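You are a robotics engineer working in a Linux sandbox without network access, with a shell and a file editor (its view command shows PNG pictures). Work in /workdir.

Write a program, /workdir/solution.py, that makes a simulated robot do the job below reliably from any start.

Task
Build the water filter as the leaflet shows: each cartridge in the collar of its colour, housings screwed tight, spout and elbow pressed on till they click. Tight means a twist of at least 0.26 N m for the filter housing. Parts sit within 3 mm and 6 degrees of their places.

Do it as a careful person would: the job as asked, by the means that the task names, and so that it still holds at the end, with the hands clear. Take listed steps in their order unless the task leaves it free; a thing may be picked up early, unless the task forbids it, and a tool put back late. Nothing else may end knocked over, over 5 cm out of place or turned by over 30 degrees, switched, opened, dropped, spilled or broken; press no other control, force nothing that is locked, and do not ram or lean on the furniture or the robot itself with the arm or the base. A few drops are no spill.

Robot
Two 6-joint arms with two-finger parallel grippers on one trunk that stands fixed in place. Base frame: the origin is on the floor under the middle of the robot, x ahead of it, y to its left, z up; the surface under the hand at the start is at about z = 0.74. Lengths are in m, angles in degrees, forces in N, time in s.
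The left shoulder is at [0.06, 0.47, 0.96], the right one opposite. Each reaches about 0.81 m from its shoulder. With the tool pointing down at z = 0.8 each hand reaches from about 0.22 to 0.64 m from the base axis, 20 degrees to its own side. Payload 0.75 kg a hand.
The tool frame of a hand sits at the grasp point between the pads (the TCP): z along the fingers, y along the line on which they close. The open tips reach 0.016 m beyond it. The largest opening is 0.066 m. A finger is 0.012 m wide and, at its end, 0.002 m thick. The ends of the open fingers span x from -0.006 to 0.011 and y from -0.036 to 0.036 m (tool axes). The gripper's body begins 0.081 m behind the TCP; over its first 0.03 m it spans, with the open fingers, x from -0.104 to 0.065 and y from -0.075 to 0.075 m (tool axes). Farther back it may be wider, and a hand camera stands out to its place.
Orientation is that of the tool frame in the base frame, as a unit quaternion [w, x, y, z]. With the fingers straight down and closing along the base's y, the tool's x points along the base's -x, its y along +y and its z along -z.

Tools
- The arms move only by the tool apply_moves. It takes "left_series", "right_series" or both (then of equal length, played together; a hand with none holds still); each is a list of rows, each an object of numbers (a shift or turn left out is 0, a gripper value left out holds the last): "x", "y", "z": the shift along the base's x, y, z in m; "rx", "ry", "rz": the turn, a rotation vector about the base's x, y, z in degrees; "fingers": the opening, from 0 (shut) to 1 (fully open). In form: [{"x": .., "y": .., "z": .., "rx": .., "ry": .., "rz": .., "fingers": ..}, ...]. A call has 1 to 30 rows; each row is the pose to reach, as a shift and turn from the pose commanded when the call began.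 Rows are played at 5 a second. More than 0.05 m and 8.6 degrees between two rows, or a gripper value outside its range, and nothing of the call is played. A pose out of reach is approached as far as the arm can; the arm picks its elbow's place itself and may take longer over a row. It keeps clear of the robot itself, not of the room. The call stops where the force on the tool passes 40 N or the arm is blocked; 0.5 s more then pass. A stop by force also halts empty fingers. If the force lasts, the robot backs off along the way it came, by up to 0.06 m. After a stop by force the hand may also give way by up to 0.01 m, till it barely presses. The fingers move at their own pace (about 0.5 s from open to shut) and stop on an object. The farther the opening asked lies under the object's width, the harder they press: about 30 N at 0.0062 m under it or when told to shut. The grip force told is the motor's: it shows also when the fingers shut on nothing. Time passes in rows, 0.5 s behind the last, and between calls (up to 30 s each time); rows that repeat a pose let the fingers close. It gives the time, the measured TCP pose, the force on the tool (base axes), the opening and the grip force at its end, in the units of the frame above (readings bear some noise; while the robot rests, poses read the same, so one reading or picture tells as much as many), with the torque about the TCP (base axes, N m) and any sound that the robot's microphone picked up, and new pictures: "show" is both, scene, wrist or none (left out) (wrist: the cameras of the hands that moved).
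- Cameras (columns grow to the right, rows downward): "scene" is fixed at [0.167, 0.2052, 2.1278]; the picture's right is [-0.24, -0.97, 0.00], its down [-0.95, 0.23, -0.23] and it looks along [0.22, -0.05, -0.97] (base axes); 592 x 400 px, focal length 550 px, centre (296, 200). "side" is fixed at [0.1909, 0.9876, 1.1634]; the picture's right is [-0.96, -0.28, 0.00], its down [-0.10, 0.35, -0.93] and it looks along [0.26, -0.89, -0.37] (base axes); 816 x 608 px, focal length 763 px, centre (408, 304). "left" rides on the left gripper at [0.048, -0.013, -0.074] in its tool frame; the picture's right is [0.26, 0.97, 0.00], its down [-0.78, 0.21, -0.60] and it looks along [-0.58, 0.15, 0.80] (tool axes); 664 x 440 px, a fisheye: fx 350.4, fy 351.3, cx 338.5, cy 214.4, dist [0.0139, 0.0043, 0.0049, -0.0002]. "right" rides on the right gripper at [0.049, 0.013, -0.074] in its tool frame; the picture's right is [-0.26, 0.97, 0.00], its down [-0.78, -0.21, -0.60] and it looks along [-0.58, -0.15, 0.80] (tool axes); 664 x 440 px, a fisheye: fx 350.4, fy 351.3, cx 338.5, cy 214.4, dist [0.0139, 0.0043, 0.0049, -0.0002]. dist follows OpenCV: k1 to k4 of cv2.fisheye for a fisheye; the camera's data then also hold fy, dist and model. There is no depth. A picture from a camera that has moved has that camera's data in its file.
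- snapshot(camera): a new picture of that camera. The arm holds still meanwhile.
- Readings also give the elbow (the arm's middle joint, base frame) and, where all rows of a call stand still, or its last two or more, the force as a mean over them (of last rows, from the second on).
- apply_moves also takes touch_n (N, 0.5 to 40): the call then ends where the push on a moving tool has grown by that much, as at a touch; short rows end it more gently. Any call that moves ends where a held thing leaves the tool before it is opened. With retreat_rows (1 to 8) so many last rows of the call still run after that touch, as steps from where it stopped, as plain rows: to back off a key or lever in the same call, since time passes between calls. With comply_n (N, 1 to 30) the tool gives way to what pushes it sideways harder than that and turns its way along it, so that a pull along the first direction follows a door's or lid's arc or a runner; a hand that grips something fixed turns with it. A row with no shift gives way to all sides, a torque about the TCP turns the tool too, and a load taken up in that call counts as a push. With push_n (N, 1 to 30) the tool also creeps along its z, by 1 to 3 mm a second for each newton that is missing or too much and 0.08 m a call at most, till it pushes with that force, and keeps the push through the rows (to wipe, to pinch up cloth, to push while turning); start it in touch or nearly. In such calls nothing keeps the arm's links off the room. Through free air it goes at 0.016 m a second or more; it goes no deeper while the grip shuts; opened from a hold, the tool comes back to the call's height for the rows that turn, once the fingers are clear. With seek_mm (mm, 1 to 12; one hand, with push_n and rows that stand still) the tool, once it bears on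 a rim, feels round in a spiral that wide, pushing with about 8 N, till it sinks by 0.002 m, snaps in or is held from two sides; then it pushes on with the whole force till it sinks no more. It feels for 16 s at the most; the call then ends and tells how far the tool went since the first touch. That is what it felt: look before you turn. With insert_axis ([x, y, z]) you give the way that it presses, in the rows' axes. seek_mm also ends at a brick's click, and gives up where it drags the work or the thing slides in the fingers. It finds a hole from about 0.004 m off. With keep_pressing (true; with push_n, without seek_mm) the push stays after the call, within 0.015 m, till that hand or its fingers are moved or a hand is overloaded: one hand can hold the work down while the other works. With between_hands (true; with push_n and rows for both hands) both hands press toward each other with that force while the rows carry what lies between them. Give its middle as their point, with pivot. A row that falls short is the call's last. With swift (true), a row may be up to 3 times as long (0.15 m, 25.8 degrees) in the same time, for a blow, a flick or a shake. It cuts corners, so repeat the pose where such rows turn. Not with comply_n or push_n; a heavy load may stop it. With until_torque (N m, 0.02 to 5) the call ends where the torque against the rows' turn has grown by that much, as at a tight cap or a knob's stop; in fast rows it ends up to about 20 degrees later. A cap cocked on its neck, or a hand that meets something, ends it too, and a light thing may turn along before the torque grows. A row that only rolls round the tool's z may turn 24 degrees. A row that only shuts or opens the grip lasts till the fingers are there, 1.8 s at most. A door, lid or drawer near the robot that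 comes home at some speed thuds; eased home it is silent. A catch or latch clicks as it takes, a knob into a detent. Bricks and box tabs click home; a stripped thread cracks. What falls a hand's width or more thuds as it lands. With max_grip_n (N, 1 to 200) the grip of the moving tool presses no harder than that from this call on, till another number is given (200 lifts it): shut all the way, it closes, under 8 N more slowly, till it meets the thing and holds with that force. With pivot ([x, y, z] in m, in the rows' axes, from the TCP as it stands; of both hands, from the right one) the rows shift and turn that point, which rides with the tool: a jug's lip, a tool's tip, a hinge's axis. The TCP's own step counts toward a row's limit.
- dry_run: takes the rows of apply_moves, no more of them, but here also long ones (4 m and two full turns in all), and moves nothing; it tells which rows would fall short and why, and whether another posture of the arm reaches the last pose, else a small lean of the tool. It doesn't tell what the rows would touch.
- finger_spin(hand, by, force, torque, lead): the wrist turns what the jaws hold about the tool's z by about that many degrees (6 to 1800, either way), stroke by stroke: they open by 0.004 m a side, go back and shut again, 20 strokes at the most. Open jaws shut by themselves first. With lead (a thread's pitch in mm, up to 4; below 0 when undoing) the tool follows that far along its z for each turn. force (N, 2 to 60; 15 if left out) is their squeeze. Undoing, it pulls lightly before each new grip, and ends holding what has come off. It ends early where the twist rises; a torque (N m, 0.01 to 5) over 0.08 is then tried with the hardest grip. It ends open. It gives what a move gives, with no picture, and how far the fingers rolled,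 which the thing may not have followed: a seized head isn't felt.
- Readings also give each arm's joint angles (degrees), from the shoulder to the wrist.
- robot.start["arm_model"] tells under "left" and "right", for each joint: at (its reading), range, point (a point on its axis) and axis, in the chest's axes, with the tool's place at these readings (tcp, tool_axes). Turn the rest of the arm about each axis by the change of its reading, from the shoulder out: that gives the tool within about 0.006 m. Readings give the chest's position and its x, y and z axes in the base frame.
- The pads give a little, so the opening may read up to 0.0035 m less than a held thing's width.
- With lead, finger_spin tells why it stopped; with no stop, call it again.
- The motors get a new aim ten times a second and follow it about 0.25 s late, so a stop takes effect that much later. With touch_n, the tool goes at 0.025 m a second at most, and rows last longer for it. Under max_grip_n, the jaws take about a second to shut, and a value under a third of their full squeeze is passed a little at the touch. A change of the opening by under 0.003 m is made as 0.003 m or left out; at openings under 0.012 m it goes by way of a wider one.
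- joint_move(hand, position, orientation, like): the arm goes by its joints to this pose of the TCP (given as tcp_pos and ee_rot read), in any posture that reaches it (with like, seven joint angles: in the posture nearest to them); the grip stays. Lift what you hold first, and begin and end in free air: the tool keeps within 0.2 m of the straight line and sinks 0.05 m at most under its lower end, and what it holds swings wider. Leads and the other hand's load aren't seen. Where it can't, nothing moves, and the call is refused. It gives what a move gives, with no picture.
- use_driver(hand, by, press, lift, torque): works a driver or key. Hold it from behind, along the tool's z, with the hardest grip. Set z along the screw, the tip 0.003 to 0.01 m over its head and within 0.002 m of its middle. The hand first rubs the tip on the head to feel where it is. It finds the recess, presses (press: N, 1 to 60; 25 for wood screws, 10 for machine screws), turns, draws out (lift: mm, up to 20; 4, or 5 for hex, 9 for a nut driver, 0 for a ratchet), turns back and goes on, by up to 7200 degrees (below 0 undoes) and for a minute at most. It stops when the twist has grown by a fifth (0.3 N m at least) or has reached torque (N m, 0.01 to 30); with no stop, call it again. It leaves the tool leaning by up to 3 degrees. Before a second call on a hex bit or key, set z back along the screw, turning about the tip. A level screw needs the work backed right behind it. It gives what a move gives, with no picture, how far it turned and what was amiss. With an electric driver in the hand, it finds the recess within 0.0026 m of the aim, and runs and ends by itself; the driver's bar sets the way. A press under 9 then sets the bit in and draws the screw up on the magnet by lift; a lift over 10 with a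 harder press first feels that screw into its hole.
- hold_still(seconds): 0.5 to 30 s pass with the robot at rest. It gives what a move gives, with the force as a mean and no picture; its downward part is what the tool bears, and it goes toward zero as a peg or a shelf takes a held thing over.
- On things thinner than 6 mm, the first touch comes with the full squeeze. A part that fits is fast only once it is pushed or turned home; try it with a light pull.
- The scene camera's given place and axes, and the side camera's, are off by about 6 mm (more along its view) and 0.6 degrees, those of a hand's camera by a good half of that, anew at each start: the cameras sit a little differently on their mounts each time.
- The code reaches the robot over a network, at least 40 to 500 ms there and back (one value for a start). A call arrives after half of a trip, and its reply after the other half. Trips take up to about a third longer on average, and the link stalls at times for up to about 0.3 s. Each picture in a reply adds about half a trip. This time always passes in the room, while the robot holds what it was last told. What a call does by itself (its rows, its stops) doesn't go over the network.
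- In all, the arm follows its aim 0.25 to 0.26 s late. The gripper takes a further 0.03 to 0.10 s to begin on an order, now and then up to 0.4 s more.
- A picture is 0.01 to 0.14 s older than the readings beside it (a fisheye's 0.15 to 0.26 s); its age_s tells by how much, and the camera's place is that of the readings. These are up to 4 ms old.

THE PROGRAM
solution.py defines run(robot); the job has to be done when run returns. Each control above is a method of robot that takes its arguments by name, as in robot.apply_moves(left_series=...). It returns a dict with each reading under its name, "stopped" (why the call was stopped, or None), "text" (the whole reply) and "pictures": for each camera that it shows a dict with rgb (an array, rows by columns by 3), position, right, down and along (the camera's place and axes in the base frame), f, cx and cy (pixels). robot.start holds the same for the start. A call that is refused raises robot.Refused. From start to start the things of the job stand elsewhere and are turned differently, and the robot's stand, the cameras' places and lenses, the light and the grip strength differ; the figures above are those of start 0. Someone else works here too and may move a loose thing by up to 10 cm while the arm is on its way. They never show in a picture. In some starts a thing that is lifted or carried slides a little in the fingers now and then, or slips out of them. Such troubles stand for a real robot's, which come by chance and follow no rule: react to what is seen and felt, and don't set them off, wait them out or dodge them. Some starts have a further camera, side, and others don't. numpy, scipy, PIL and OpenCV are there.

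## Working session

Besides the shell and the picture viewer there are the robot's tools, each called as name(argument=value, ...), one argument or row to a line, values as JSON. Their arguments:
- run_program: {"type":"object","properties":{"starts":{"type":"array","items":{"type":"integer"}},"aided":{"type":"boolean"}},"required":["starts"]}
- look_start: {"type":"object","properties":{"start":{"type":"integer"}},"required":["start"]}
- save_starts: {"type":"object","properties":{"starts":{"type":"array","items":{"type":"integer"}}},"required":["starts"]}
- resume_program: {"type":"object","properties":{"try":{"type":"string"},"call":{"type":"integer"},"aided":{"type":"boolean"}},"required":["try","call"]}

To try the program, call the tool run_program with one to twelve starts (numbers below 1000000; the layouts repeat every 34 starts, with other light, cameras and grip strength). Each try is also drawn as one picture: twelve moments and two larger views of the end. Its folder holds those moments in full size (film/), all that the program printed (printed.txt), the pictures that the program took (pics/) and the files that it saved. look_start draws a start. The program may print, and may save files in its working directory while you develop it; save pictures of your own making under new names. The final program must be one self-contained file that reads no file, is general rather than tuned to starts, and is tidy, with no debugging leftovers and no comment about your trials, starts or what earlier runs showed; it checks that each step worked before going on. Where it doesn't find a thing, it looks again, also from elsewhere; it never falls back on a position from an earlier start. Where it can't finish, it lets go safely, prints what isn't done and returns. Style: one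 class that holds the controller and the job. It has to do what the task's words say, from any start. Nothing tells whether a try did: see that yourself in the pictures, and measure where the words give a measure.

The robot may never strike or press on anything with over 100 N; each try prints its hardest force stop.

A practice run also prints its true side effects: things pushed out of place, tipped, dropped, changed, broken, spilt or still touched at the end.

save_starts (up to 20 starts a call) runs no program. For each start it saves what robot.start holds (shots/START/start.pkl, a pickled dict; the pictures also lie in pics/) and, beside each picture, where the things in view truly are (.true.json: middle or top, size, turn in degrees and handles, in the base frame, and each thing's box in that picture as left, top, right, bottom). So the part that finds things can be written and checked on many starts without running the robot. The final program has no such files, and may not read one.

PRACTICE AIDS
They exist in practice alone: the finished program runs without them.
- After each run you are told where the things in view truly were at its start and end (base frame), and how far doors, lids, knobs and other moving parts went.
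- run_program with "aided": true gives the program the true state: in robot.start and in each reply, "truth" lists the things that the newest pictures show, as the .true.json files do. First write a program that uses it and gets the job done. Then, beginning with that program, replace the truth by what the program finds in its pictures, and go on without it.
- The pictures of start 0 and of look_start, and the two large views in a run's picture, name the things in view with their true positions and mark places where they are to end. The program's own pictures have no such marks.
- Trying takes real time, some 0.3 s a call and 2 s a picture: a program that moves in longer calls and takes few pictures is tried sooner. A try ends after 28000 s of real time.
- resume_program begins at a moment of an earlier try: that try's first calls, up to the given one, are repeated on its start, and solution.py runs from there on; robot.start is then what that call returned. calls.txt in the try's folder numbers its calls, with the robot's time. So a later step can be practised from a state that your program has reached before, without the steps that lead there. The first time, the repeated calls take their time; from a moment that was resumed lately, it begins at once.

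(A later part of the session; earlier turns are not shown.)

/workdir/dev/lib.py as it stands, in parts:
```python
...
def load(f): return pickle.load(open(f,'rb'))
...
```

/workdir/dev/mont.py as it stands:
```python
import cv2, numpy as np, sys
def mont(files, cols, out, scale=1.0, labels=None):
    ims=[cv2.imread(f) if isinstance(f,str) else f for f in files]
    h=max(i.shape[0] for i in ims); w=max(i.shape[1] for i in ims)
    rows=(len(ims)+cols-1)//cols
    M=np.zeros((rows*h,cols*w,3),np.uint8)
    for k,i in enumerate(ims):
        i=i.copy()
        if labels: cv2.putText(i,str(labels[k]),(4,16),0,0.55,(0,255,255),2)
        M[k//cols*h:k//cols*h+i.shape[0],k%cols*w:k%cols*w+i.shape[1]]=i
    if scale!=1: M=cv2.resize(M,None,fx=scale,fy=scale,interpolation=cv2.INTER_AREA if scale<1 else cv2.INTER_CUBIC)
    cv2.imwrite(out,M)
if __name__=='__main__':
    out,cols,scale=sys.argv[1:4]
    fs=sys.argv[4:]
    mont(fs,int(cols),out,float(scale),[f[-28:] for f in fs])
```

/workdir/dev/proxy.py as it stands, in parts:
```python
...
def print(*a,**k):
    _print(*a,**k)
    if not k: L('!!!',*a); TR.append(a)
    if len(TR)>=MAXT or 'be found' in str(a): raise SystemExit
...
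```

```bash
cd /workdir/dev && python3 - <<'EOF'
import cv2,json,numpy as np
from mont import mont
ns=[666,673,675,677,680,701,708,710,712,714,730,736,738,740,742,749]
ims=[cv2.imread(f'/workdir/runs/057_start118/pics/{n}_right.png') for n in ns]
mont([cv2.resize(i,None,fx=.6,fy=.6,interpolation=cv2.INTER_AREA) for i in ims],4,'/workdir/dev/a.png',1,[str(n) for n in ns])
for n in ns:
    j=json.load(open(f'/workdir/runs/057_start118/pics/{n}_right.json')); print(n,np.round(np.array(j['position'])*1e3,1),np.round(j['along'],3))
EOF
sed -n '597,700p' ../runs/057_start118/calls.txt | awk '{printf "%s:%s%s ",$1,$2,substr($4,1,1)}'
```

```text
666 [ 536.6 -137.7  851.1] [-0.503  0.119 -0.856]
673 [ 535.3  -55.5 1033.9] [-0.158 -0.368 -0.916]
675 [ 412.3  -68.4 1010.5] [ 0.528 -0.36  -0.769]
677 [ 481.6 -245.3 1000.6] [ 0.118  0.645 -0.755]
680 [ 461.7 -102.6  815.9] [ 0.975 -0.177 -0.134]
701 [ 507.1 -105.5  819.4] [ 0.922 -0.152 -0.356]
708 [ 534.1  -54.7 1034.3] [-0.159 -0.376 -0.913]
710 [ 412.9  -62.2 1010.5] [ 0.534 -0.351 -0.769]
712 [ 484.1 -236.9 1002.2] [ 0.115  0.649 -0.752]
714 [ 462.5 -101.   817.6] [ 0.979 -0.139 -0.152]
730 [ 501.7 -104.3  813.4] [ 0.94  -0.149 -0.306]
736 [ 534.1  -53.5 1035.6] [-0.16  -0.376 -0.912]
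738 [ 414.1  -64.3 1009.2] [ 0.528 -0.357 -0.77 ]
740 [ 483.5 -238.2 1003.6] [ 0.118  0.647 -0.753]
742 [463.7 -97.7 815.9] [ 0.978 -0.15  -0.141]
749 [345.  -45.6 906.9] [-0.076  0.218 -0.973]
597:1357.5s 598:1362.9a 599:1363.5s 600:1386.2a 601:1387.7a 602:1395.0a 603:1396.7a 604:1397.2s 605:1399.1a 606:1401.2a 607:1402.7a 608:1409.9a 609:1410.5s 610:1413.9a 611:1415.8a 612:1417.2a 613:1419.3a 614:1426.6a 615:1431.0a 616:1431.6s 617:1436.3a 618:1436.9s 619:1443.2a 620:1444.0s 621:1465.4a 622:1466.4s 623:1468.3a 624:1470.4a 625:1471.7a 626:1473.0a 627:1474.4a 628:1481.5a 629:1485.4a 630:1486.1s 631:1488.5a 632:1489.7a 633:1491.1a 634:1492.3a 635:1494.0a 636:1495.2a 637:1496.5a 638:1497.8a 639:1504.7a 640:1505.3s 641:1527.6a 642:1530.7a 643:1531.2s 644:1544.3a 645:1546.6a 646:1548.1a 647:1550.3a 648:1555.4a 649:1556.0s 650:1560.9a 651:1561.5s 652:1567.8a 653:1568.5s 654:1589.9a 655:1590.5s 656:1592.5a 657:1594.6a 658:1595.8a 659:1597.1a 660:1598.6a 661:1605.9a 662:1609.9a 663:1610.5s 664:1612.9a 665:1614.2a 666:1618.0a 667:1618.6s 668:1641.8a 669:1645.5a 670:1646.1s 671:1659.5a 672:1661.5a 673:1663.0a 674:1665.1a 675:1671.3a 676:1671.8s 677:1676.9a 678:1677.5s 679:1684.1a 680:1684.7s 681:1706.2a 682:1706.8s 683:1708.7a 684:1710.8a 685:1712.1a 686:1713.6a 687:1720.8a 688:1724.7a 689:1725.2s 690:1727.6a 691:1728.9a 692:1730.4a 693:1731.7a 694:1733.5a 695:1734.9a 696:1736.2a 697:1748.6a 698:1749.2s 699:1751.8a 700:1753.6a 
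```

View /workdir/dev/a.png

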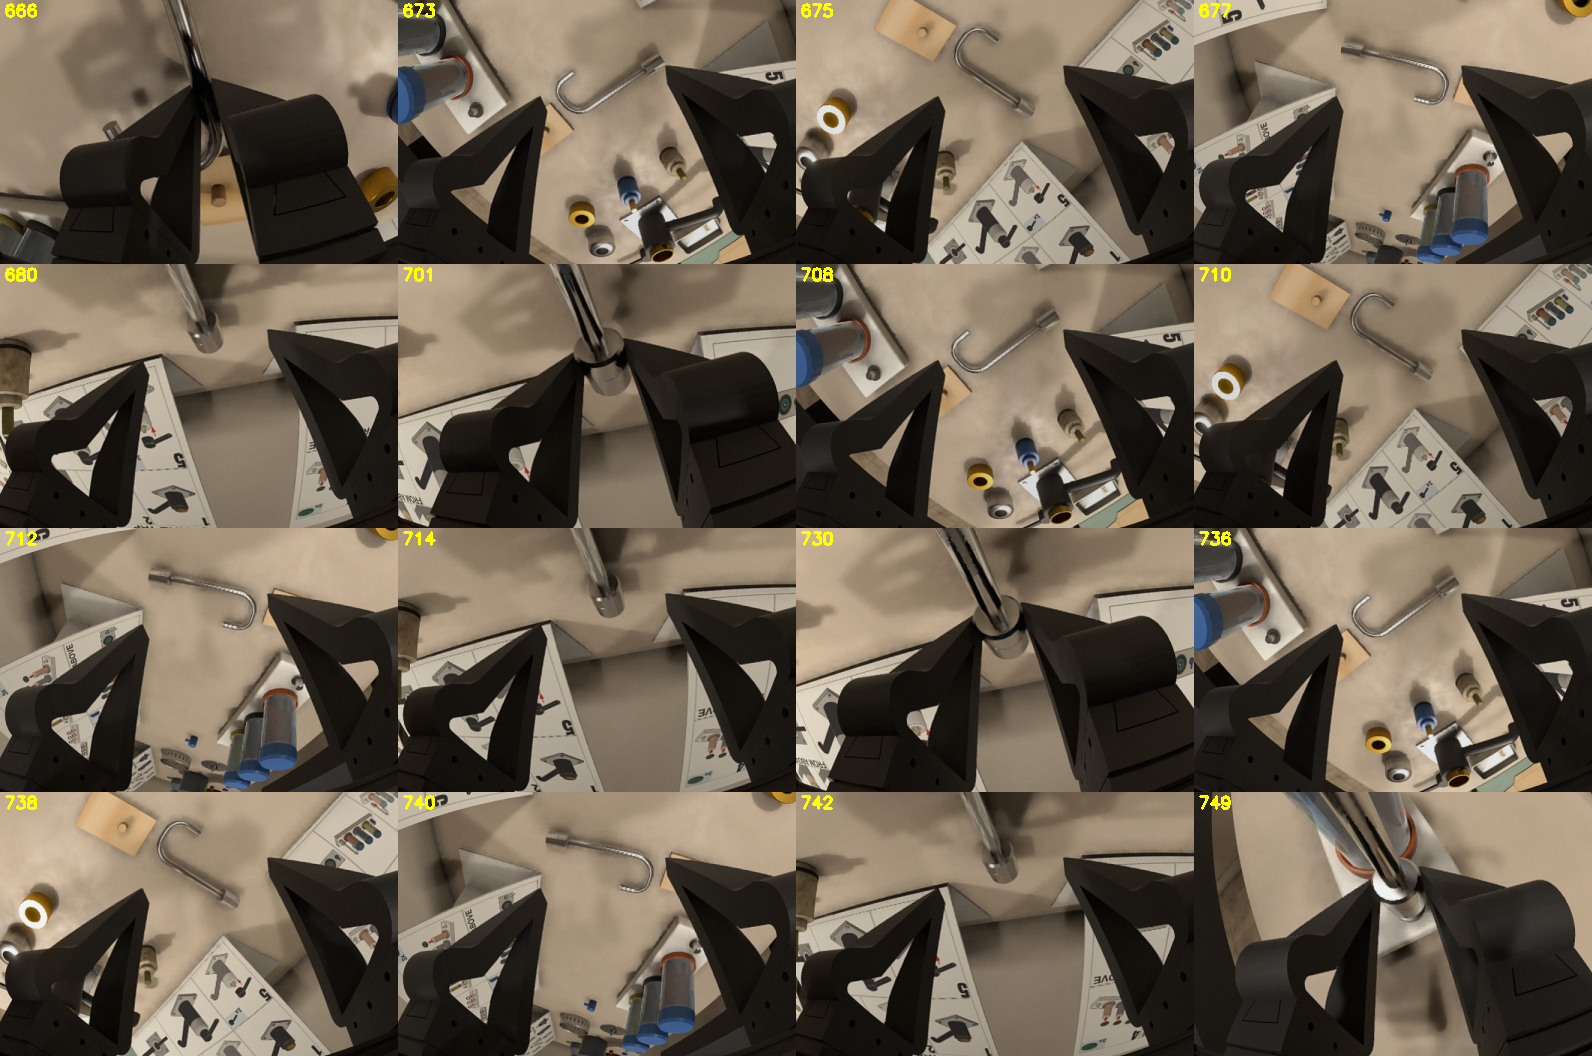

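run_program(
  starts=[144,145,147,148,149,152],
)

```text
start 144: the program ran to its end; ended at 1356 s after 652 calls; force stops 0; side effects: none; picture: runs/058_start144/film.png
truly, at the start (base frame, m): filter base middle [0.424, 0.171, 0.763], turned -93.0 degrees; housing seal middle [0.369, 0.461, 0.743], turned -23.0 degrees; sediment cartridge middle [0.581, 0.402, 0.795], turned -95.0 degrees; centring ring middle [0.319, 0.061, 0.746], turned 20.0 degrees; housing seal middle [0.543, 0.298, 0.743], turned 140.0 degrees; carbon cartridge middle [0.651, 0.43, 0.795], turned -163.0 degrees; centring ring middle [0.346, -0.138, 0.746], turned 17.0 degrees; housing seal middle [0.312, 0.138, 0.743], turned -82.0 degrees; resin cartridge middle [0.543, 0.214, 0.795], turned -71.0 degrees; centring ring middle [0.308, -0.019, 0.746], turned 82.0 degrees; filter housing middle [0.557, 0.125, 0.798], turned 67.0 degrees; filter housing middle [0.538, 0.018, 0.798], turned 5.0 degrees; filter housing middle [0.596, -0.108, 0.798], turned -177.0 degrees; inlet elbow middle [0.633, 0.276, 0.755], turned 109.0 degrees; swivel spout middle [0.514, -0.117, 0.749], turned 67.0 degrees; knurled clamp nut middle [0.393, -0.235, 0.753], turned -90.0 degrees
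truly, at the end (base frame, m): filter base middle [0.424, 0.171, 0.763], turned -94.0 degrees; housing seal middle [0.43, 0.253, 0.769], turned 93.0 degrees; sediment cartridge middle [0.43, 0.253, 0.821], turned -143.0 degrees; centring ring middle [0.425, 0.171, 0.872], turned 80.0 degrees; housing seal middle [0.424, 0.172, 0.769], turned -151.0 degrees; carbon cartridge middle [0.425, 0.171, 0.821], turned 148.0 degrees; centring ring middle [0.42, 0.09, 0.872], turned -25.0 degrees; housing seal middle [0.418, 0.089, 0.769], turned -87.0 degrees; resin cartridge middle [0.42, 0.09, 0.821], turned -135.0 degrees; centring ring middle [0.43, 0.253, 0.872], turned 105.0 degrees; filter housing middle [0.429, 0.253, 0.83], turned 54.0 degrees; filter housing middle [0.419, 0.089, 0.83], turned -53.0 degrees; filter housing middle [0.424, 0.171, 0.83], turned -146.0 degrees; inlet elbow middle [0.44, 0.313, 0.785], turned -95.0 degrees; swivel spout middle [0.39, 0.03, 0.848], turned -92.0 degrees; tall thumb nut middle [0.328, 0.617, 0.775], turned -90.0 degrees
Trying again: the spout isn't in the fingers.
Trying again: the spout didn't go in.
The water filter is built.

start 145: the program ran to its end; ended at 1155 s after 576 calls; force stops 0; side effects: none; picture: runs/058_start145/film.png
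truly, at the start (base frame, m): filter base middle [0.464, 0.166, 0.763], turned -92.0 degrees; housing seal middle [0.615, 0.472, 0.743], turned 65.0 degrees; sediment cartridge middle [0.568, 0.377, 0.795], turned -44.0 degrees; centring ring middle [0.284, 0.014, 0.746], turned -164.0 degrees; housing seal middle [0.405, 0.479, 0.743], turned 5.0 degrees; carbon cartridge middle [0.569, 0.233, 0.795], turned -20.0 degrees; centring ring middle [0.368, 0.015, 0.746], turned 8.0 degrees; housing seal middle [0.444, 0.391, 0.743], turned 99.0 degrees; resin cartridge middle [0.365, 0.261, 0.795], turned 129.0 degrees; centring ring middle [0.358, -0.054, 0.746], turned -89.0 degrees; filter housing middle [0.59, 0.109, 0.798], turned -40.0 degrees; filter housing middle [0.604, 0.017, 0.798], turned 90.0 degrees; filter housing middle [0.337, -0.153, 0.798], turned -148.0 degrees; inlet elbow middle [0.347, 0.337, 0.755], turned -127.0 degrees; swivel spout middle [0.581, -0.13, 0.749], turned 76.0 degrees; spout holder middle [0.448, -0.068, 0.751], turned -90.0 degrees
truly, at the end (base frame, m): filter base middle [0.464, 0.166, 0.763], turned -92.0 degrees; housing seal middle [0.464, 0.165, 0.769], turned -148.0 degrees; sediment cartridge middle [0.468, 0.248, 0.821], turned -105.0 degrees; centring ring middle [0.465, 0.166, 0.872], turned -76.0 degrees; housing seal middle [0.461, 0.085, 0.769], turned 179.0 degrees; carbon cartridge middle [0.465, 0.166, 0.821], turned -127.0 degrees; centring ring middle [0.468, 0.248, 0.872], turned 127.0 degrees; housing seal middle [0.468, 0.248, 0.769], turned 115.0 degrees; resin cartridge middle [0.461, 0.084, 0.821], turned -174.0 degrees; centring ring middle [0.461, 0.083, 0.872], turned -105.0 degrees; filter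 housing middle [0.464, 0.166, 0.83], turned -72.0 degrees; filter housing middle [0.461, 0.084, 0.83], turned 50.0 degrees; filter housing middle [0.467, 0.248, 0.83], turned -98.0 degrees; inlet elbow middle [0.477, 0.309, 0.785], turned -91.0 degrees; swivel spout middle [0.434, 0.024, 0.848], turned -91.0 degrees; tall thumb nut middle [0.328, 0.617, 0.775], turned -90.0 degrees
Trying again: the fingers didn't close on the seal.
The water filter is built.

start 147: the program ran to its end; ended at 1459 s after 680 calls; force stops 0; side effects: none; picture: runs/058_start147/film.png
truly, at the start (base frame, m): filter base middle [0.451, 0.094, 0.763], turned -94.0 degrees; housing seal middle [0.332, 0.272, 0.743], turned 118.0 degrees; sediment cartridge middle [0.544, 0.31, 0.795], turned -25.0 degrees; centring ring middle [0.317, -0.015, 0.746], turned 113.0 degrees; housing seal middle [0.418, 0.317, 0.743], turned 98.0 degrees; carbon cartridge middle [0.407, 0.442, 0.795], turned 51.0 degrees; centring ring middle [0.32, -0.24, 0.746], turned 91.0 degrees; housing seal middle [0.334, 0.129, 0.743], turned -99.0 degrees; resin cartridge middle [0.567, 0.43, 0.795], turned -105.0 degrees; centring ring middle [0.442, -0.203, 0.746], turned -92.0 degrees; filter housing middle [0.586, 0.06, 0.798], turned 174.0 degrees; filter housing middle [0.592, 0.164, 0.798], turned 107.0 degrees; filter housing middle [0.647, -0.091, 0.798], turned 49.0 degrees; inlet elbow middle [0.312, 0.371, 0.755], turned 75.0 degrees; swivel spout middle [0.344, 0.034, 0.756], turned 173.0 degrees; knurled clamp nut middle [0.393, -0.285, 0.753], turned -90.0 degrees
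truly, at the end (base frame, m): filter base middle [0.45, 0.093, 0.763], turned -95.0 degrees; housing seal middle [0.456, 0.175, 0.769], turned -9.0 degrees; sediment cartridge middle [0.457, 0.175, 0.821], turned -60.0 degrees; centring ring middle [0.457, 0.174, 0.872], turned 122.0 degrees; housing seal middle [0.45, 0.092, 0.769], turned 90.0 degrees; carbon cartridge middle [0.45, 0.093, 0.821], turned 61.0 degrees; centring ring middle [0.443, 0.012, 0.872], turned 141.0 degrees; housing seal middle [0.442, 0.012, 0.769], turned -40.0 degrees; resin cartridge middle [0.443, 0.012, 0.821], turned -93.0 degrees; centring ring middle [0.449, 0.093, 0.872], turned 42.0 degrees; filter housing middle [0.45, 0.093, 0.83], turned 144.0 degrees; filter housing middle [0.457, 0.175, 0.83], turned 63.0 degrees; filter housing middle [0.443, 0.011, 0.83], turned 20.0 degrees; inlet elbow middle [0.47, 0.235, 0.785], turned -94.0 degrees; swivel spout middle [0.413, -0.047, 0.848], turned -95.0 degrees; tall thumb nut middle [0.328, 0.567, 0.775], turned -90.0 degrees
The water filter is built.

start 148: the program ran to its end; ended at 1451 s after 671 calls; force stops 0; side effects: none; picture: runs/058_start148/film.png
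truly, at the start (base frame, m): filter base middle [0.409, 0.021, 0.763], turned -85.0 degrees; housing seal middle [0.331, 0.269, 0.743], turned -169.0 degrees; sediment cartridge middle [0.544, 0.165, 0.795], turned 49.0 degrees; centring ring middle [0.276, -0.053, 0.746], turned -94.0 degrees; housing seal middle [0.296, 0.131, 0.743], turned -105.0 degrees; carbon cartridge middle [0.563, 0.089, 0.795], turned -104.0 degrees; centring ring middle [0.264, -0.151, 0.746], turned -50.0 degrees; housing seal middle [0.287, 0.026, 0.743], turned -156.0 degrees; resin cartridge middle [0.497, 0.247, 0.795], turned -8.0 degrees; centring ring middle [0.309, -0.27, 0.746], turned -86.0 degrees; filter housing middle [0.577, -0.018, 0.798], turned -93.0 degrees; filter housing middle [0.553, -0.146, 0.798], turned -60.0 degrees; filter housing middle [0.555, -0.293, 0.798], turned -141.0 degrees; inlet elbow middle [0.56, 0.361, 0.755], turned -85.0 degrees; swivel spout middle [0.403, -0.264, 0.752], turned 99.0 degrees; knurled clamp nut middle [0.343, -0.385, 0.753], turned -90.0 degrees
truly, at the end (base frame, m): filter base middle [0.408, 0.022, 0.763], turned -85.0 degrees; housing seal middle [0.4, 0.103, 0.769], turned 162.0 degrees; sediment cartridge middle [0.4, 0.104, 0.821], turned 113.0 degrees; centring ring middle [0.4, 0.105, 0.872], turned 46.0 degrees; housing seal middle [0.407, 0.022, 0.769], turned -177.0 degrees; carbon cartridge middle [0.407, 0.022, 0.821], turned -99.0 degrees; centring ring middle [0.407, 0.022, 0.872], turned 96.0 degrees; housing seal middle [0.414, -0.059, 0.769], turned 147.0 degrees; resin cartridge middle [0.415, -0.059, 0.821], turned 146.0 degrees; centring ring middle [0.415, -0.059, 0.872], turned -54.0 degrees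; filter housing middle [0.4, 0.104, 0.83], turned -112.0 degrees; filter housing middle [0.408, 0.022, 0.83], turned -5.0 degrees; filter housing middle [0.415, -0.059, 0.83], turned -86.0 degrees; inlet elbow middle [0.402, 0.166, 0.785], turned -84.0 degrees; swivel spout middle [0.395, -0.122, 0.848], turned -85.0 degrees; swivel lug middle [0.273, 0.601, 0.746], turned -90.0 degrees
The water filter is built.

start 149: the program ran to its end; ended at 1255 s after 663 calls; force stops 0; side effects: none; picture: runs/058_start149/film.png
truly, at the start (base frame, m): filter base middle [0.453, 0.11, 0.763], turned -90.0 degrees; housing seal middle [0.47, 0.438, 0.743], turned 9.0 degrees; sediment cartridge middle [0.584, 0.248, 0.795], turned 44.0 degrees; centring ring middle [0.331, 0.047, 0.746], turned 82.0 degrees; housing seal middle [0.304, 0.267, 0.743], turned -2.0 degrees; carbon cartridge middle [0.309, 0.363, 0.795], turned -90.0 degrees; centring ring middle [0.322, -0.057, 0.746], turned -17.0 degrees; housing seal middle [0.349, 0.159, 0.743], turned 155.0 degrees; resin cartridge middle [0.505, 0.346, 0.795], turned -79.0 degrees; centring ring middle [0.305, -0.162, 0.746], turned -28.0 degrees; filter housing middle [0.581, 0.149, 0.798], turned 154.0 degrees; filter housing middle [0.574, -0.001, 0.798], turned -109.0 degrees; filter housing middle [0.476, -0.212, 0.798], turned -36.0 degrees; inlet elbow middle [0.629, 0.426, 0.755], turned -85.0 degrees; swivel spout middle [0.612, -0.153, 0.749], turned -178.0 degrees; knurled clamp nut middle [0.393, -0.285, 0.753], turned -90.0 degrees
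truly, at the end (base frame, m): filter base middle [0.458, 0.105, 0.763], turned -92.0 degrees; housing seal middle [0.458, 0.104, 0.769], turned -39.0 degrees; sediment cartridge middle [0.461, 0.186, 0.821], turned 43.0 degrees; centring ring middle [0.462, 0.186, 0.872], turned 156.0 degrees; housing seal middle [0.46, 0.186, 0.769], turned -74.0 degrees; carbon cartridge middle [0.459, 0.104, 0.821], turned -121.0 degrees; centring ring middle [0.458, 0.105, 0.872], turned -4.0 degrees; housing seal middle [0.455, 0.023, 0.769], turned 151.0 degrees; resin cartridge middle [0.456, 0.023, 0.821], turned 59.0 degrees; centring ring middle [0.456, 0.023, 0.872], turned -47.0 degrees; filter housing middle [0.458, 0.105, 0.83], turned 86.0 degrees; filter housing middle [0.456, 0.023, 0.83], turned -148.0 degrees; filter housing middle [0.461, 0.187, 0.83], turned 57.0 degrees; inlet elbow middle [0.47, 0.247, 0.785], turned -91.0 degrees; swivel spout middle [0.429, -0.038, 0.848], turned -91.0 degrees; tall thumb nut middle [0.328, 0.567, 0.775], turned -90.0 degrees
The water filter is built.

start 152: the program ran to its end; ended at 1228 s after 633 calls; force stops 0; side effects: none; picture: runs/058_start152/film.png
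truly, at the start (base frame, m): filter base middle [0.37, 0.114, 0.763], turned -95.0 degrees; housing seal middle [0.259, 0.307, 0.743], turned -79.0 degrees; sediment cartridge middle [0.541, 0.423, 0.795], turned 177.0 degrees; centring ring middle [0.261, 0.091, 0.746], turned -18.0 degrees; housing seal middle [0.241, 0.175, 0.743], turned 155.0 degrees; carbon cartridge middle [0.574, 0.281, 0.795], turned 98.0 degrees; centring ring middle [0.254, -0.007, 0.746], turned 50.0 degrees; housing seal middle [0.262, 0.395, 0.743], turned 138.0 degrees; resin cartridge middle [0.371, 0.333, 0.795], turned 9.0 degrees; centring ring middle [0.257, -0.097, 0.746], turned -55.0 degrees; filter housing middle [0.535, 0.123, 0.798], turned 112.0 degrees; filter housing middle [0.564, -0.044, 0.798], turned -130.0 degrees; filter housing middle [0.589, -0.136, 0.798], turned -163.0 degrees; inlet elbow middle [0.504, 0.333, 0.755], turned -126.0 degrees; swivel spout middle [0.366, -0.198, 0.752], turned 90.0 degrees; spout holder middle [0.398, -0.118, 0.751], turned -90.0 degrees
truly, at the end (base frame, m): filter base middle [0.369, 0.113, 0.763], turned -96.0 degrees; housing seal middle [0.368, 0.113, 0.769], turned -112.0 degrees; sediment cartridge middle [0.376, 0.195, 0.821], turned -171.0 degrees; centring ring middle [0.368, 0.113, 0.872], turned 97.0 degrees; housing seal middle [0.361, 0.031, 0.769], turned -149.0 degrees; carbon cartridge middle [0.369, 0.113, 0.821], turned 120.0 degrees; centring ring middle [0.376, 0.194, 0.872], turned -44.0 degrees; housing seal middle [0.377, 0.194, 0.769], turned 42.0 degrees; resin cartridge middle [0.361, 0.032, 0.821], turned 79.0 degrees; centring ring middle [0.361, 0.032, 0.872], turned 103.0 degrees; filter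 housing middle [0.377, 0.195, 0.83], turned 157.0 degrees; filter housing middle [0.369, 0.113, 0.83], turned -115.0 degrees; filter housing middle [0.361, 0.031, 0.83], turned 170.0 degrees; inlet elbow middle [0.39, 0.255, 0.785], turned -93.0 degrees; swivel spout middle [0.33, -0.028, 0.848], turned -94.0 degrees; tall thumb nut middle [0.278, 0.567, 0.775], turned -90.0 degrees
The water filter is built.
```

```bash
cd /workdir; sort -k2 -n /tmp/mon.txt | head -2; awk 'NR%50==0' /tmp/mon.txt; cd dev; python3 - <<'EOF'
import cv2,json,glob,os,numpy as np
from mont import mont
fs=sorted(glob.glob('/workdir/runs/058_start144/pics/*_right.png'))[-30:]
mont([cv2.resize(cv2.imread(f),None,fx=.42,fy=.42,interpolation=cv2.INTER_AREA) for f in fs],6,'/workdir/dev/a.png',1,[os.path.basename(f)[:3] for f in fs])
EOF
```

```text
sort: cannot read: /tmp/mon.txt: No such file or directory
awk: fatal: cannot open file `/tmp/mon.txt' for reading: No such file or directory
```

View /workdir/dev/a.png

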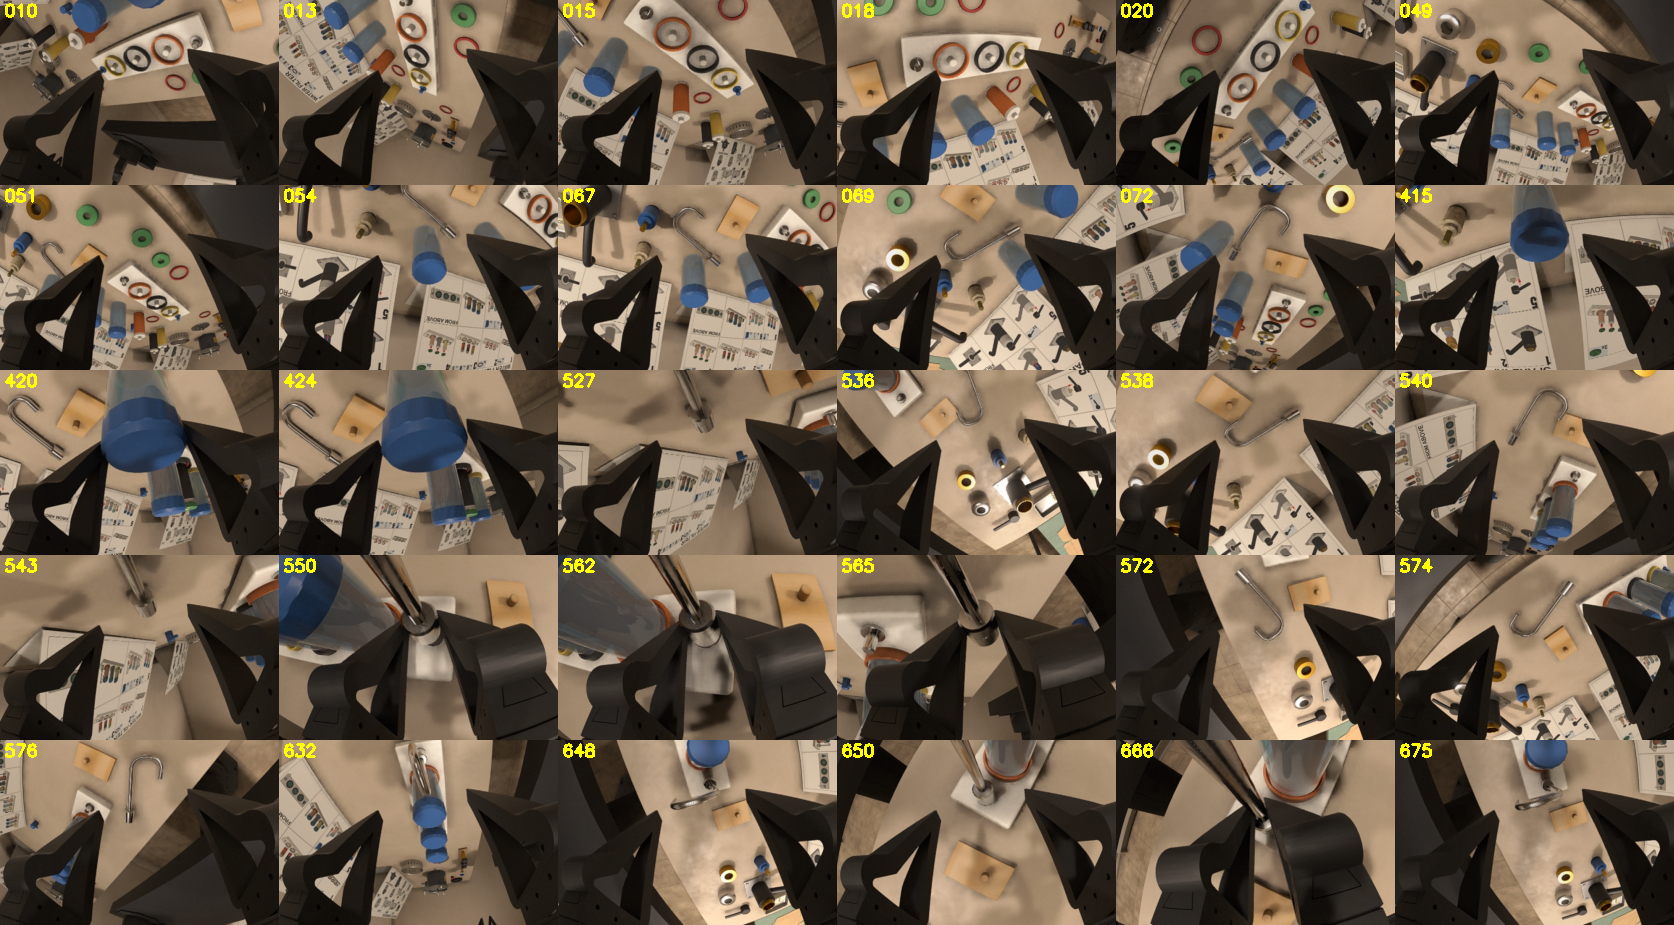

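run_program(
  starts=[154,155,156,157,158,159,160,162],
)

```text
start 154: the program ran to its end; ended at 1475 s after 739 calls; force stops 0; side effects: none; picture: runs/059_start154/film.png
truly, at the start (base frame, m): filter base middle [0.474, 0.055, 0.763], turned -86.0 degrees; housing seal middle [0.32, 0.32, 0.743], turned -46.0 degrees; sediment cartridge middle [0.617, 0.251, 0.795], turned 18.0 degrees; centring ring middle [0.343, 0.007, 0.746], turned -175.0 degrees; housing seal middle [0.421, 0.366, 0.743], turned -119.0 degrees; carbon cartridge middle [0.36, 0.196, 0.795], turned -105.0 degrees; centring ring middle [0.345, -0.091, 0.746], turned -92.0 degrees; housing seal middle [0.312, 0.107, 0.743], turned -103.0 degrees; resin cartridge middle [0.613, 0.361, 0.795], turned 46.0 degrees; centring ring middle [0.305, -0.224, 0.746], turned 15.0 degrees; filter housing middle [0.611, 0.175, 0.798], turned -10.0 degrees; filter housing middle [0.584, 0.075, 0.798], turned -20.0 degrees; filter housing middle [0.689, -0.142, 0.798], turned -146.0 degrees; inlet elbow middle [0.528, 0.291, 0.755], turned -126.0 degrees; swivel spout middle [0.476, -0.264, 0.749], turned 165.0 degrees; knurled clamp nut middle [0.393, -0.335, 0.753], turned -90.0 degrees
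truly, at the end (base frame, m): filter base middle [0.474, 0.054, 0.763], turned -86.0 degrees; housing seal middle [0.474, 0.054, 0.769], turned -24.0 degrees; sediment cartridge middle [0.469, 0.136, 0.821], turned 7.0 degrees; centring ring middle [0.469, 0.136, 0.872], turned -171.0 degrees; housing seal middle [0.468, 0.135, 0.769], turned -151.0 degrees; carbon cartridge middle [0.475, 0.054, 0.821], turned -40.0 degrees; centring ring middle [0.475, 0.054, 0.872], turned 1.0 degrees; housing seal middle [0.479, -0.028, 0.769], turned 156.0 degrees; resin cartridge middle [0.48, -0.027, 0.821], turned 21.0 degrees; centring ring middle [0.48, -0.027, 0.872], turned 79.0 degrees; filter housing middle [0.474, 0.054, 0.83], turned -31.0 degrees; filter housing middle [0.469, 0.136, 0.83], turned -8.0 degrees; filter housing middle [0.48, -0.027, 0.83], turned -166.0 degrees; inlet elbow middle [0.472, 0.197, 0.785], turned -87.0 degrees; swivel spout middle [0.459, -0.09, 0.848], turned -85.0 degrees; swivel lug middle [0.323, 0.651, 0.746], turned -90.0 degrees
Trying again: the seal has shifted.
Trying again: the seal isn't where it was.
The water filter is built.

start 155: the program ran to its end; ended at 1649 s after 780 calls; force stops 0; side effects: none; picture: runs/059_start155/film.png
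truly, at the start (base frame, m): filter base middle [0.458, 0.116, 0.763], turned -91.0 degrees; housing seal middle [0.611, 0.419, 0.743], turned 134.0 degrees; sediment cartridge middle [0.562, 0.153, 0.795], turned 157.0 degrees; centring ring middle [0.353, 0.314, 0.746], turned 157.0 degrees; housing seal middle [0.494, 0.366, 0.743], turned 111.0 degrees; carbon cartridge middle [0.561, 0.271, 0.795], turned -127.0 degrees; centring ring middle [0.321, -0.005, 0.746], turned -70.0 degrees; housing seal middle [0.323, 0.179, 0.743], turned -17.0 degrees; resin cartridge middle [0.361, 0.398, 0.795], turned 12.0 degrees; centring ring middle [0.326, -0.16, 0.746], turned -78.0 degrees; filter housing middle [0.315, 0.08, 0.798], turned 15.0 degrees; filter housing middle [0.597, -0.029, 0.798], turned -49.0 degrees; filter housing middle [0.621, -0.22, 0.798], turned 172.0 degrees; inlet elbow middle [0.284, 0.253, 0.755], turned -171.0 degrees; swivel spout middle [0.395, -0.133, 0.753], turned -99.0 degrees; knurled clamp nut middle [0.393, -0.285, 0.753], turned -90.0 degrees
truly, at the end (base frame, m): filter base middle [0.457, 0.115, 0.763], turned -92.0 degrees; housing seal middle [0.46, 0.196, 0.769], turned 148.0 degrees; sediment cartridge middle [0.459, 0.196, 0.821], turned -161.0 degrees; centring ring middle [0.458, 0.115, 0.872], turned 95.0 degrees; housing seal middle [0.455, 0.033, 0.769], turned -11.0 degrees; carbon cartridge middle [0.457, 0.115, 0.821], turned 167.0 degrees; centring ring middle [0.456, 0.033, 0.872], turned -160.0 degrees; housing seal middle [0.457, 0.116, 0.769], turned -175.0 degrees; resin cartridge middle [0.455, 0.033, 0.821], turned -113.0 degrees; centring ring middle [0.46, 0.196, 0.872], turned -22.0 degrees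; filter housing middle [0.459, 0.197, 0.83], turned -43.0 degrees; filter housing middle [0.455, 0.033, 0.83], turned -12.0 degrees; filter housing middle [0.457, 0.115, 0.83], turned -143.0 degrees; inlet elbow middle [0.468, 0.257, 0.785], turned -93.0 degrees; swivel spout middle [0.428, -0.028, 0.848], turned -91.0 degrees; tall thumb nut middle [0.328, 0.567, 0.775], turned -90.0 degrees
The water filter is built.

start 156: the program ran to its end; ended at 1189 s after 635 calls; force stops 0; side effects: none; picture: runs/059_start156/film.png
truly, at the start (base frame, m): filter base middle [0.462, 0.101, 0.763], turned -91.0 degrees; housing seal middle [0.538, 0.366, 0.743], turned -97.0 degrees; sediment cartridge middle [0.555, 0.174, 0.795], turned -76.0 degrees; centring ring middle [0.346, 0.281, 0.746], turned -118.0 degrees; housing seal middle [0.316, 0.406, 0.743], turned 161.0 degrees; carbon cartridge middle [0.629, 0.258, 0.795], turned 77.0 degrees; centring ring middle [0.332, -0.014, 0.746], turned 35.0 degrees; housing seal middle [0.312, 0.189, 0.743], turned -90.0 degrees; resin cartridge middle [0.564, 0.449, 0.795], turned 116.0 degrees; centring ring middle [0.309, -0.114, 0.746], turned 1.0 degrees; filter housing middle [0.608, 0.079, 0.798], turned -179.0 degrees; filter housing middle [0.289, 0.074, 0.798], turned 22.0 degrees; filter housing middle [0.615, -0.049, 0.798], turned -23.0 degrees; inlet elbow middle [0.436, 0.315, 0.755], turned 114.0 degrees; swivel spout middle [0.414, -0.184, 0.749], turned 35.0 degrees; spout holder middle [0.448, -0.118, 0.751], turned -90.0 degrees
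truly, at the end (base frame, m): filter base middle [0.461, 0.102, 0.763], turned -92.0 degrees; housing seal middle [0.458, 0.02, 0.769], turned -176.0 degrees; sediment cartridge middle [0.464, 0.184, 0.821], turned -63.0 degrees; centring ring middle [0.465, 0.183, 0.872], turned -90.0 degrees; housing seal middle [0.461, 0.102, 0.769], turned 113.0 degrees; carbon cartridge middle [0.461, 0.102, 0.821], turned 105.0 degrees; centring ring middle [0.461, 0.102, 0.872], turned -161.0 degrees; housing seal middle [0.464, 0.184, 0.769], turned -64.0 degrees; resin cartridge middle [0.457, 0.02, 0.821], turned 98.0 degrees; centring ring middle [0.457, 0.02, 0.872], turned 72.0 degrees; filter housing middle [0.461, 0.102, 0.83], turned 151.0 degrees; filter housing middle [0.464, 0.183, 0.83], turned 39.0 degrees; filter housing middle [0.457, 0.02, 0.83], turned -63.0 degrees; inlet elbow middle [0.474, 0.244, 0.785], turned -92.0 degrees; swivel spout middle [0.43, -0.04, 0.848], turned -92.0 degrees; tall thumb nut middle [0.328, 0.567, 0.775], turned -90.0 degrees
Trying again: the elbow has shifted.
Trying again: the elbow isn't where it was.
The water filter is built.

start 157: the program ran to its end; ended at 1323 s after 656 calls; force stops 0; side effects: none; picture: runs/059_start157/film.png
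truly, at the start (base frame, m): filter base middle [0.459, 0.109, 0.763], turned -91.0 degrees; housing seal middle [0.555, 0.236, 0.743], turned 82.0 degrees; sediment cartridge middle [0.49, 0.351, 0.795], turned 122.0 degrees; centring ring middle [0.34, 0.047, 0.746], turned -83.0 degrees; housing seal middle [0.322, 0.221, 0.743], turned -104.0 degrees; carbon cartridge middle [0.629, 0.232, 0.795], turned -24.0 degrees; centring ring middle [0.315, -0.103, 0.746], turned 119.0 degrees; housing seal middle [0.328, 0.122, 0.743], turned 169.0 degrees; resin cartridge middle [0.581, 0.335, 0.795], turned -97.0 degrees; centring ring middle [0.275, 0.023, 0.746], turned 90.0 degrees; filter housing middle [0.563, 0.094, 0.798], turned 110.0 degrees; filter housing middle [0.382, -0.214, 0.798], turned -5.0 degrees; filter housing middle [0.575, -0.188, 0.798], turned 90.0 degrees; inlet elbow middle [0.272, 0.291, 0.755], turned -130.0 degrees; swivel spout middle [0.639, -0.153, 0.749], turned -85.0 degrees; spout holder middle [0.448, -0.118, 0.751], turned -90.0 degrees
truly, at the end (base frame, m): filter base middle [0.458, 0.108, 0.763], turned -91.0 degrees; housing seal middle [0.458, 0.109, 0.769], turned 140.0 degrees; sediment cartridge middle [0.459, 0.19, 0.821], turned 164.0 degrees; centring ring middle [0.458, 0.109, 0.872], turned -157.0 degrees; housing seal middle [0.458, 0.027, 0.769], turned -30.0 degrees; carbon cartridge middle [0.458, 0.108, 0.821], turned 5.0 degrees; centring ring middle [0.457, 0.026, 0.872], turned 16.0 degrees; housing seal middle [0.46, 0.19, 0.769], turned 65.0 degrees; resin cartridge middle [0.457, 0.027, 0.821], turned 174.0 degrees; centring ring middle [0.459, 0.191, 0.872], turned -13.0 degrees; filter housing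 middle [0.459, 0.19, 0.83], turned 146.0 degrees; filter housing middle [0.458, 0.108, 0.83], turned 32.0 degrees; filter housing middle [0.457, 0.026, 0.83], turned 141.0 degrees; inlet elbow middle [0.467, 0.251, 0.785], turned -90.0 degrees; swivel spout middle [0.431, -0.034, 0.848], turned -92.0 degrees; tall thumb nut middle [0.328, 0.567, 0.775], turned -90.0 degrees
The water filter is built.

start 158: the program ran to its end; ended at 1353 s after 685 calls; force stops 0; side effects: none; picture: runs/059_start158/film.png
truly, at the start (base frame, m): filter base middle [0.435, 0.008, 0.763], turned -91.0 degrees; housing seal middle [0.269, 0.288, 0.743], turned -41.0 degrees; sediment cartridge middle [0.285, 0.049, 0.795], turned -122.0 degrees; centring ring middle [0.318, -0.041, 0.746], turned 82.0 degrees; housing seal middle [0.325, 0.143, 0.743], turned -156.0 degrees; carbon cartridge middle [0.627, 0.313, 0.795], turned 171.0 degrees; centring ring middle [0.322, -0.154, 0.746], turned 162.0 degrees; housing seal middle [0.437, 0.251, 0.743], turned -1.0 degrees; resin cartridge middle [0.523, 0.296, 0.795], turned -107.0 degrees; centring ring middle [0.37, -0.296, 0.746], turned -25.0 degrees; filter housing middle [0.54, -0.013, 0.798], turned 94.0 degrees; filter housing middle [0.488, -0.308, 0.798], turned -125.0 degrees; filter housing middle [0.695, -0.214, 0.798], turned -180.0 degrees; inlet elbow middle [0.541, 0.225, 0.755], turned -156.0 degrees; swivel spout middle [0.537, -0.219, 0.749], turned -98.0 degrees; new cartridge middle [0.498, -0.385, 0.776], turned -90.0 degrees
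truly, at the end (base frame, m): filter base middle [0.433, 0.006, 0.763], turned -92.0 degrees; housing seal middle [0.436, 0.087, 0.769], turned -102.0 degrees; sediment cartridge middle [0.435, 0.087, 0.821], turned -159.0 degrees; centring ring middle [0.435, 0.087, 0.872], turned -3.0 degrees; housing seal middle [0.433, 0.006, 0.769], turned -160.0 degrees; carbon cartridge middle [0.433, 0.005, 0.821], turned 153.0 degrees; centring ring middle [0.433, 0.005, 0.872], turned -169.0 degrees; housing seal middle [0.43, -0.076, 0.769], turned -79.0 degrees; resin cartridge middle [0.431, -0.076, 0.821], turned 146.0 degrees; centring ring middle [0.431, -0.077, 0.872], turned 1.0 degrees; filter housing middle [0.433, 0.006, 0.83], turned 83.0 degrees; filter housing middle [0.431, -0.076, 0.83], turned -75.0 degrees; filter housing middle [0.436, 0.088, 0.83], turned -131.0 degrees; inlet elbow middle [0.445, 0.148, 0.785], turned -92.0 degrees; swivel spout middle [0.404, -0.137, 0.848], turned -92.0 degrees; swivel lug middle [0.323, 0.601, 0.746], turned -90.0 degrees
Trying again: the centring ring isn't in the fingers.
Trying again: the centring ring has shifted.
The water filter is built.

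start 159: the program ran to its end; ended at 1358 s after 691 calls; force stops 0; side effects: none; picture: runs/059_start159/film.png
truly, at the start (base frame, m): filter base middle [0.442, 0.093, 0.763], turned -90.0 degrees; housing seal middle [0.328, 0.313, 0.743], turned 5.0 degrees; sediment cartridge middle [0.543, 0.381, 0.795], turned 30.0 degrees; centring ring middle [0.469, -0.212, 0.746], turned -72.0 degrees; housing seal middle [0.312, 0.185, 0.743], turned -24.0 degrees; carbon cartridge middle [0.635, 0.295, 0.795], turned -122.0 degrees; centring ring middle [0.302, -0.019, 0.746], turned -67.0 degrees; housing seal middle [0.45, 0.34, 0.743], turned 93.0 degrees; resin cartridge middle [0.618, 0.413, 0.795], turned 84.0 degrees; centring ring middle [0.345, -0.109, 0.746], turned -147.0 degrees; filter housing middle [0.548, 0.052, 0.798], turned -110.0 degrees; filter housing middle [0.631, -0.059, 0.798], turned -65.0 degrees; filter housing middle [0.565, -0.208, 0.798], turned -132.0 degrees; inlet elbow middle [0.32, 0.421, 0.755], turned 100.0 degrees; swivel spout middle [0.591, 0.168, 0.749], turned -157.0 degrees; knurled clamp nut middle [0.393, -0.285, 0.753], turned -90.0 degrees
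truly, at the end (base frame, m): filter base middle [0.44, 0.093, 0.763], turned -91.0 degrees; housing seal middle [0.439, 0.012, 0.769], turned 78.0 degrees; sediment cartridge middle [0.441, 0.175, 0.821], turned 1.0 degrees; centring ring middle [0.44, 0.011, 0.872], turned 50.0 degrees; housing seal middle [0.439, 0.094, 0.769], turned -26.0 degrees; carbon cartridge middle [0.44, 0.093, 0.821], turned -137.0 degrees; centring ring middle [0.44, 0.094, 0.872], turned 48.0 degrees; housing seal middle [0.44, 0.175, 0.769], turned 80.0 degrees; resin cartridge middle [0.439, 0.011, 0.821], turned 54.0 degrees; centring ring middle [0.441, 0.175, 0.872], turned 2.0 degrees; filter housing middle [0.441, 0.175, 0.83], turned -150.0 degrees; filter housing middle [0.44, 0.093, 0.83], turned -74.0 degrees; filter housing middle [0.439, 0.011, 0.83], turned -126.0 degrees; inlet elbow middle [0.449, 0.236, 0.785], turned -91.0 degrees; swivel spout middle [0.413, -0.051, 0.848], turned -90.0 degrees; tall thumb nut middle [0.328, 0.567, 0.775], turned -90.0 degrees
Trying again: the spout didn't go in.
The water filter is built.

start 160: the program ran to its end; ended at 1492 s after 616 calls; force stops 0; side effects: none; picture: runs/059_start160/film.png
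truly, at the start (base frame, m): filter base middle [0.409, 0.13, 0.763], turned -92.0 degrees; housing seal middle [0.272, 0.391, 0.743], turned 141.0 degrees; sediment cartridge middle [0.457, 0.381, 0.795], turned -157.0 degrees; centring ring middle [0.253, 0.047, 0.746], turned -108.0 degrees; housing seal middle [0.311, 0.245, 0.743], turned 96.0 degrees; carbon cartridge middle [0.529, 0.293, 0.795], turned 87.0 degrees; centring ring middle [0.464, -0.221, 0.746], turned -172.0 degrees; housing seal middle [0.282, 0.161, 0.743], turned 22.0 degrees; resin cartridge middle [0.37, 0.361, 0.795], turned -86.0 degrees; centring ring middle [0.333, -0.189, 0.746], turned -118.0 degrees; filter housing middle [0.526, 0.146, 0.798], turned -86.0 degrees; filter housing middle [0.545, 0.035, 0.798], turned 34.0 degrees; filter housing middle [0.572, -0.087, 0.798], turned -104.0 degrees; inlet elbow middle [0.558, 0.426, 0.755], turned 131.0 degrees; swivel spout middle [0.328, -0.201, 0.749], turned 31.0 degrees; new cartridge middle [0.448, -0.285, 0.776], turned -90.0 degrees
truly, at the end (base frame, m): filter base middle [0.409, 0.13, 0.763], turned -92.0 degrees; housing seal middle [0.408, 0.129, 0.769], turned 63.0 degrees; sediment cartridge middle [0.411, 0.212, 0.821], turned 154.0 degrees; centring ring middle [0.408, 0.13, 0.872], turned -170.0 degrees; housing seal middle [0.411, 0.211, 0.769], turned 74.0 degrees; carbon cartridge middle [0.408, 0.13, 0.821], turned 86.0 degrees; centring ring middle [0.405, 0.048, 0.872], turned -56.0 degrees; housing seal middle [0.405, 0.048, 0.769], turned -115.0 degrees; resin cartridge middle [0.405, 0.048, 0.821], turned 179.0 degrees; centring ring middle [0.411, 0.212, 0.872], turned 122.0 degrees; filter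 housing middle [0.409, 0.13, 0.83], turned 157.0 degrees; filter housing middle [0.411, 0.212, 0.83], turned 38.0 degrees; filter housing middle [0.406, 0.048, 0.83], turned -115.0 degrees; inlet elbow middle [0.421, 0.273, 0.785], turned -91.0 degrees; swivel spout middle [0.378, -0.012, 0.848], turned -91.0 degrees; tall thumb nut middle [0.278, 0.567, 0.775], turned -90.0 degrees
Trying again: the spout isn't in the fingers.
The water filter is built.

start 162: the program ran to its end; ended at 1368 s after 697 calls; force stops 0; side effects: none; picture: runs/059_start162/film.png
truly, at the start (base frame, m): filter base middle [0.503, 0.172, 0.763], turned -87.0 degrees; housing seal middle [0.471, 0.391, 0.743], turned 78.0 degrees; sediment cartridge middle [0.594, 0.401, 0.795], turned 50.0 degrees; centring ring middle [0.342, 0.095, 0.746], turned -155.0 degrees; housing seal middle [0.55, 0.476, 0.743], turned 83.0 degrees; carbon cartridge middle [0.396, 0.297, 0.795], turned -98.0 degrees; centring ring middle [0.346, 0.02, 0.746], turned -105.0 degrees; housing seal middle [0.375, 0.204, 0.743], turned -47.0 degrees; resin cartridge middle [0.602, 0.319, 0.795], turned 76.0 degrees; centring ring middle [0.403, -0.059, 0.746], turned -46.0 degrees; filter housing middle [0.63, 0.161, 0.798], turned 49.0 degrees; filter housing middle [0.641, 0.012, 0.798], turned 121.0 degrees; filter housing middle [0.629, -0.157, 0.798], turned -40.0 degrees; inlet elbow middle [0.347, 0.399, 0.755], turned -76.0 degrees; swivel spout middle [0.469, -0.177, 0.749], turned -48.0 degrees; knurled clamp nut middle [0.443, -0.235, 0.753], turned -90.0 degrees
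truly, at the end (base frame, m): filter base middle [0.504, 0.17, 0.763], turned -87.0 degrees; housing seal middle [0.499, 0.252, 0.769], turned 154.0 degrees; sediment cartridge middle [0.499, 0.252, 0.821], turned 23.0 degrees; centring ring middle [0.499, 0.252, 0.872], turned -122.0 degrees; housing seal middle [0.507, 0.088, 0.769], turned -49.0 degrees; carbon cartridge middle [0.504, 0.17, 0.821], turned -94.0 degrees; centring ring middle [0.503, 0.171, 0.872], turned -38.0 degrees; housing seal middle [0.504, 0.171, 0.769], turned -71.0 degrees; resin cartridge middle [0.509, 0.089, 0.821], turned 19.0 degrees; centring ring middle [0.508, 0.089, 0.872], turned -135.0 degrees; filter housing middle [0.508, 0.088, 0.83], turned -32.0 degrees; filter housing middle [0.499, 0.252, 0.83], turned -173.0 degrees; filter housing middle [0.504, 0.17, 0.83], turned -1.0 degrees; inlet elbow middle [0.503, 0.314, 0.785], turned -86.0 degrees; swivel spout middle [0.486, 0.026, 0.848], turned -87.0 degrees; tall thumb nut middle [0.378, 0.617, 0.775], turned -90.0 degrees
The water filter is built.
```

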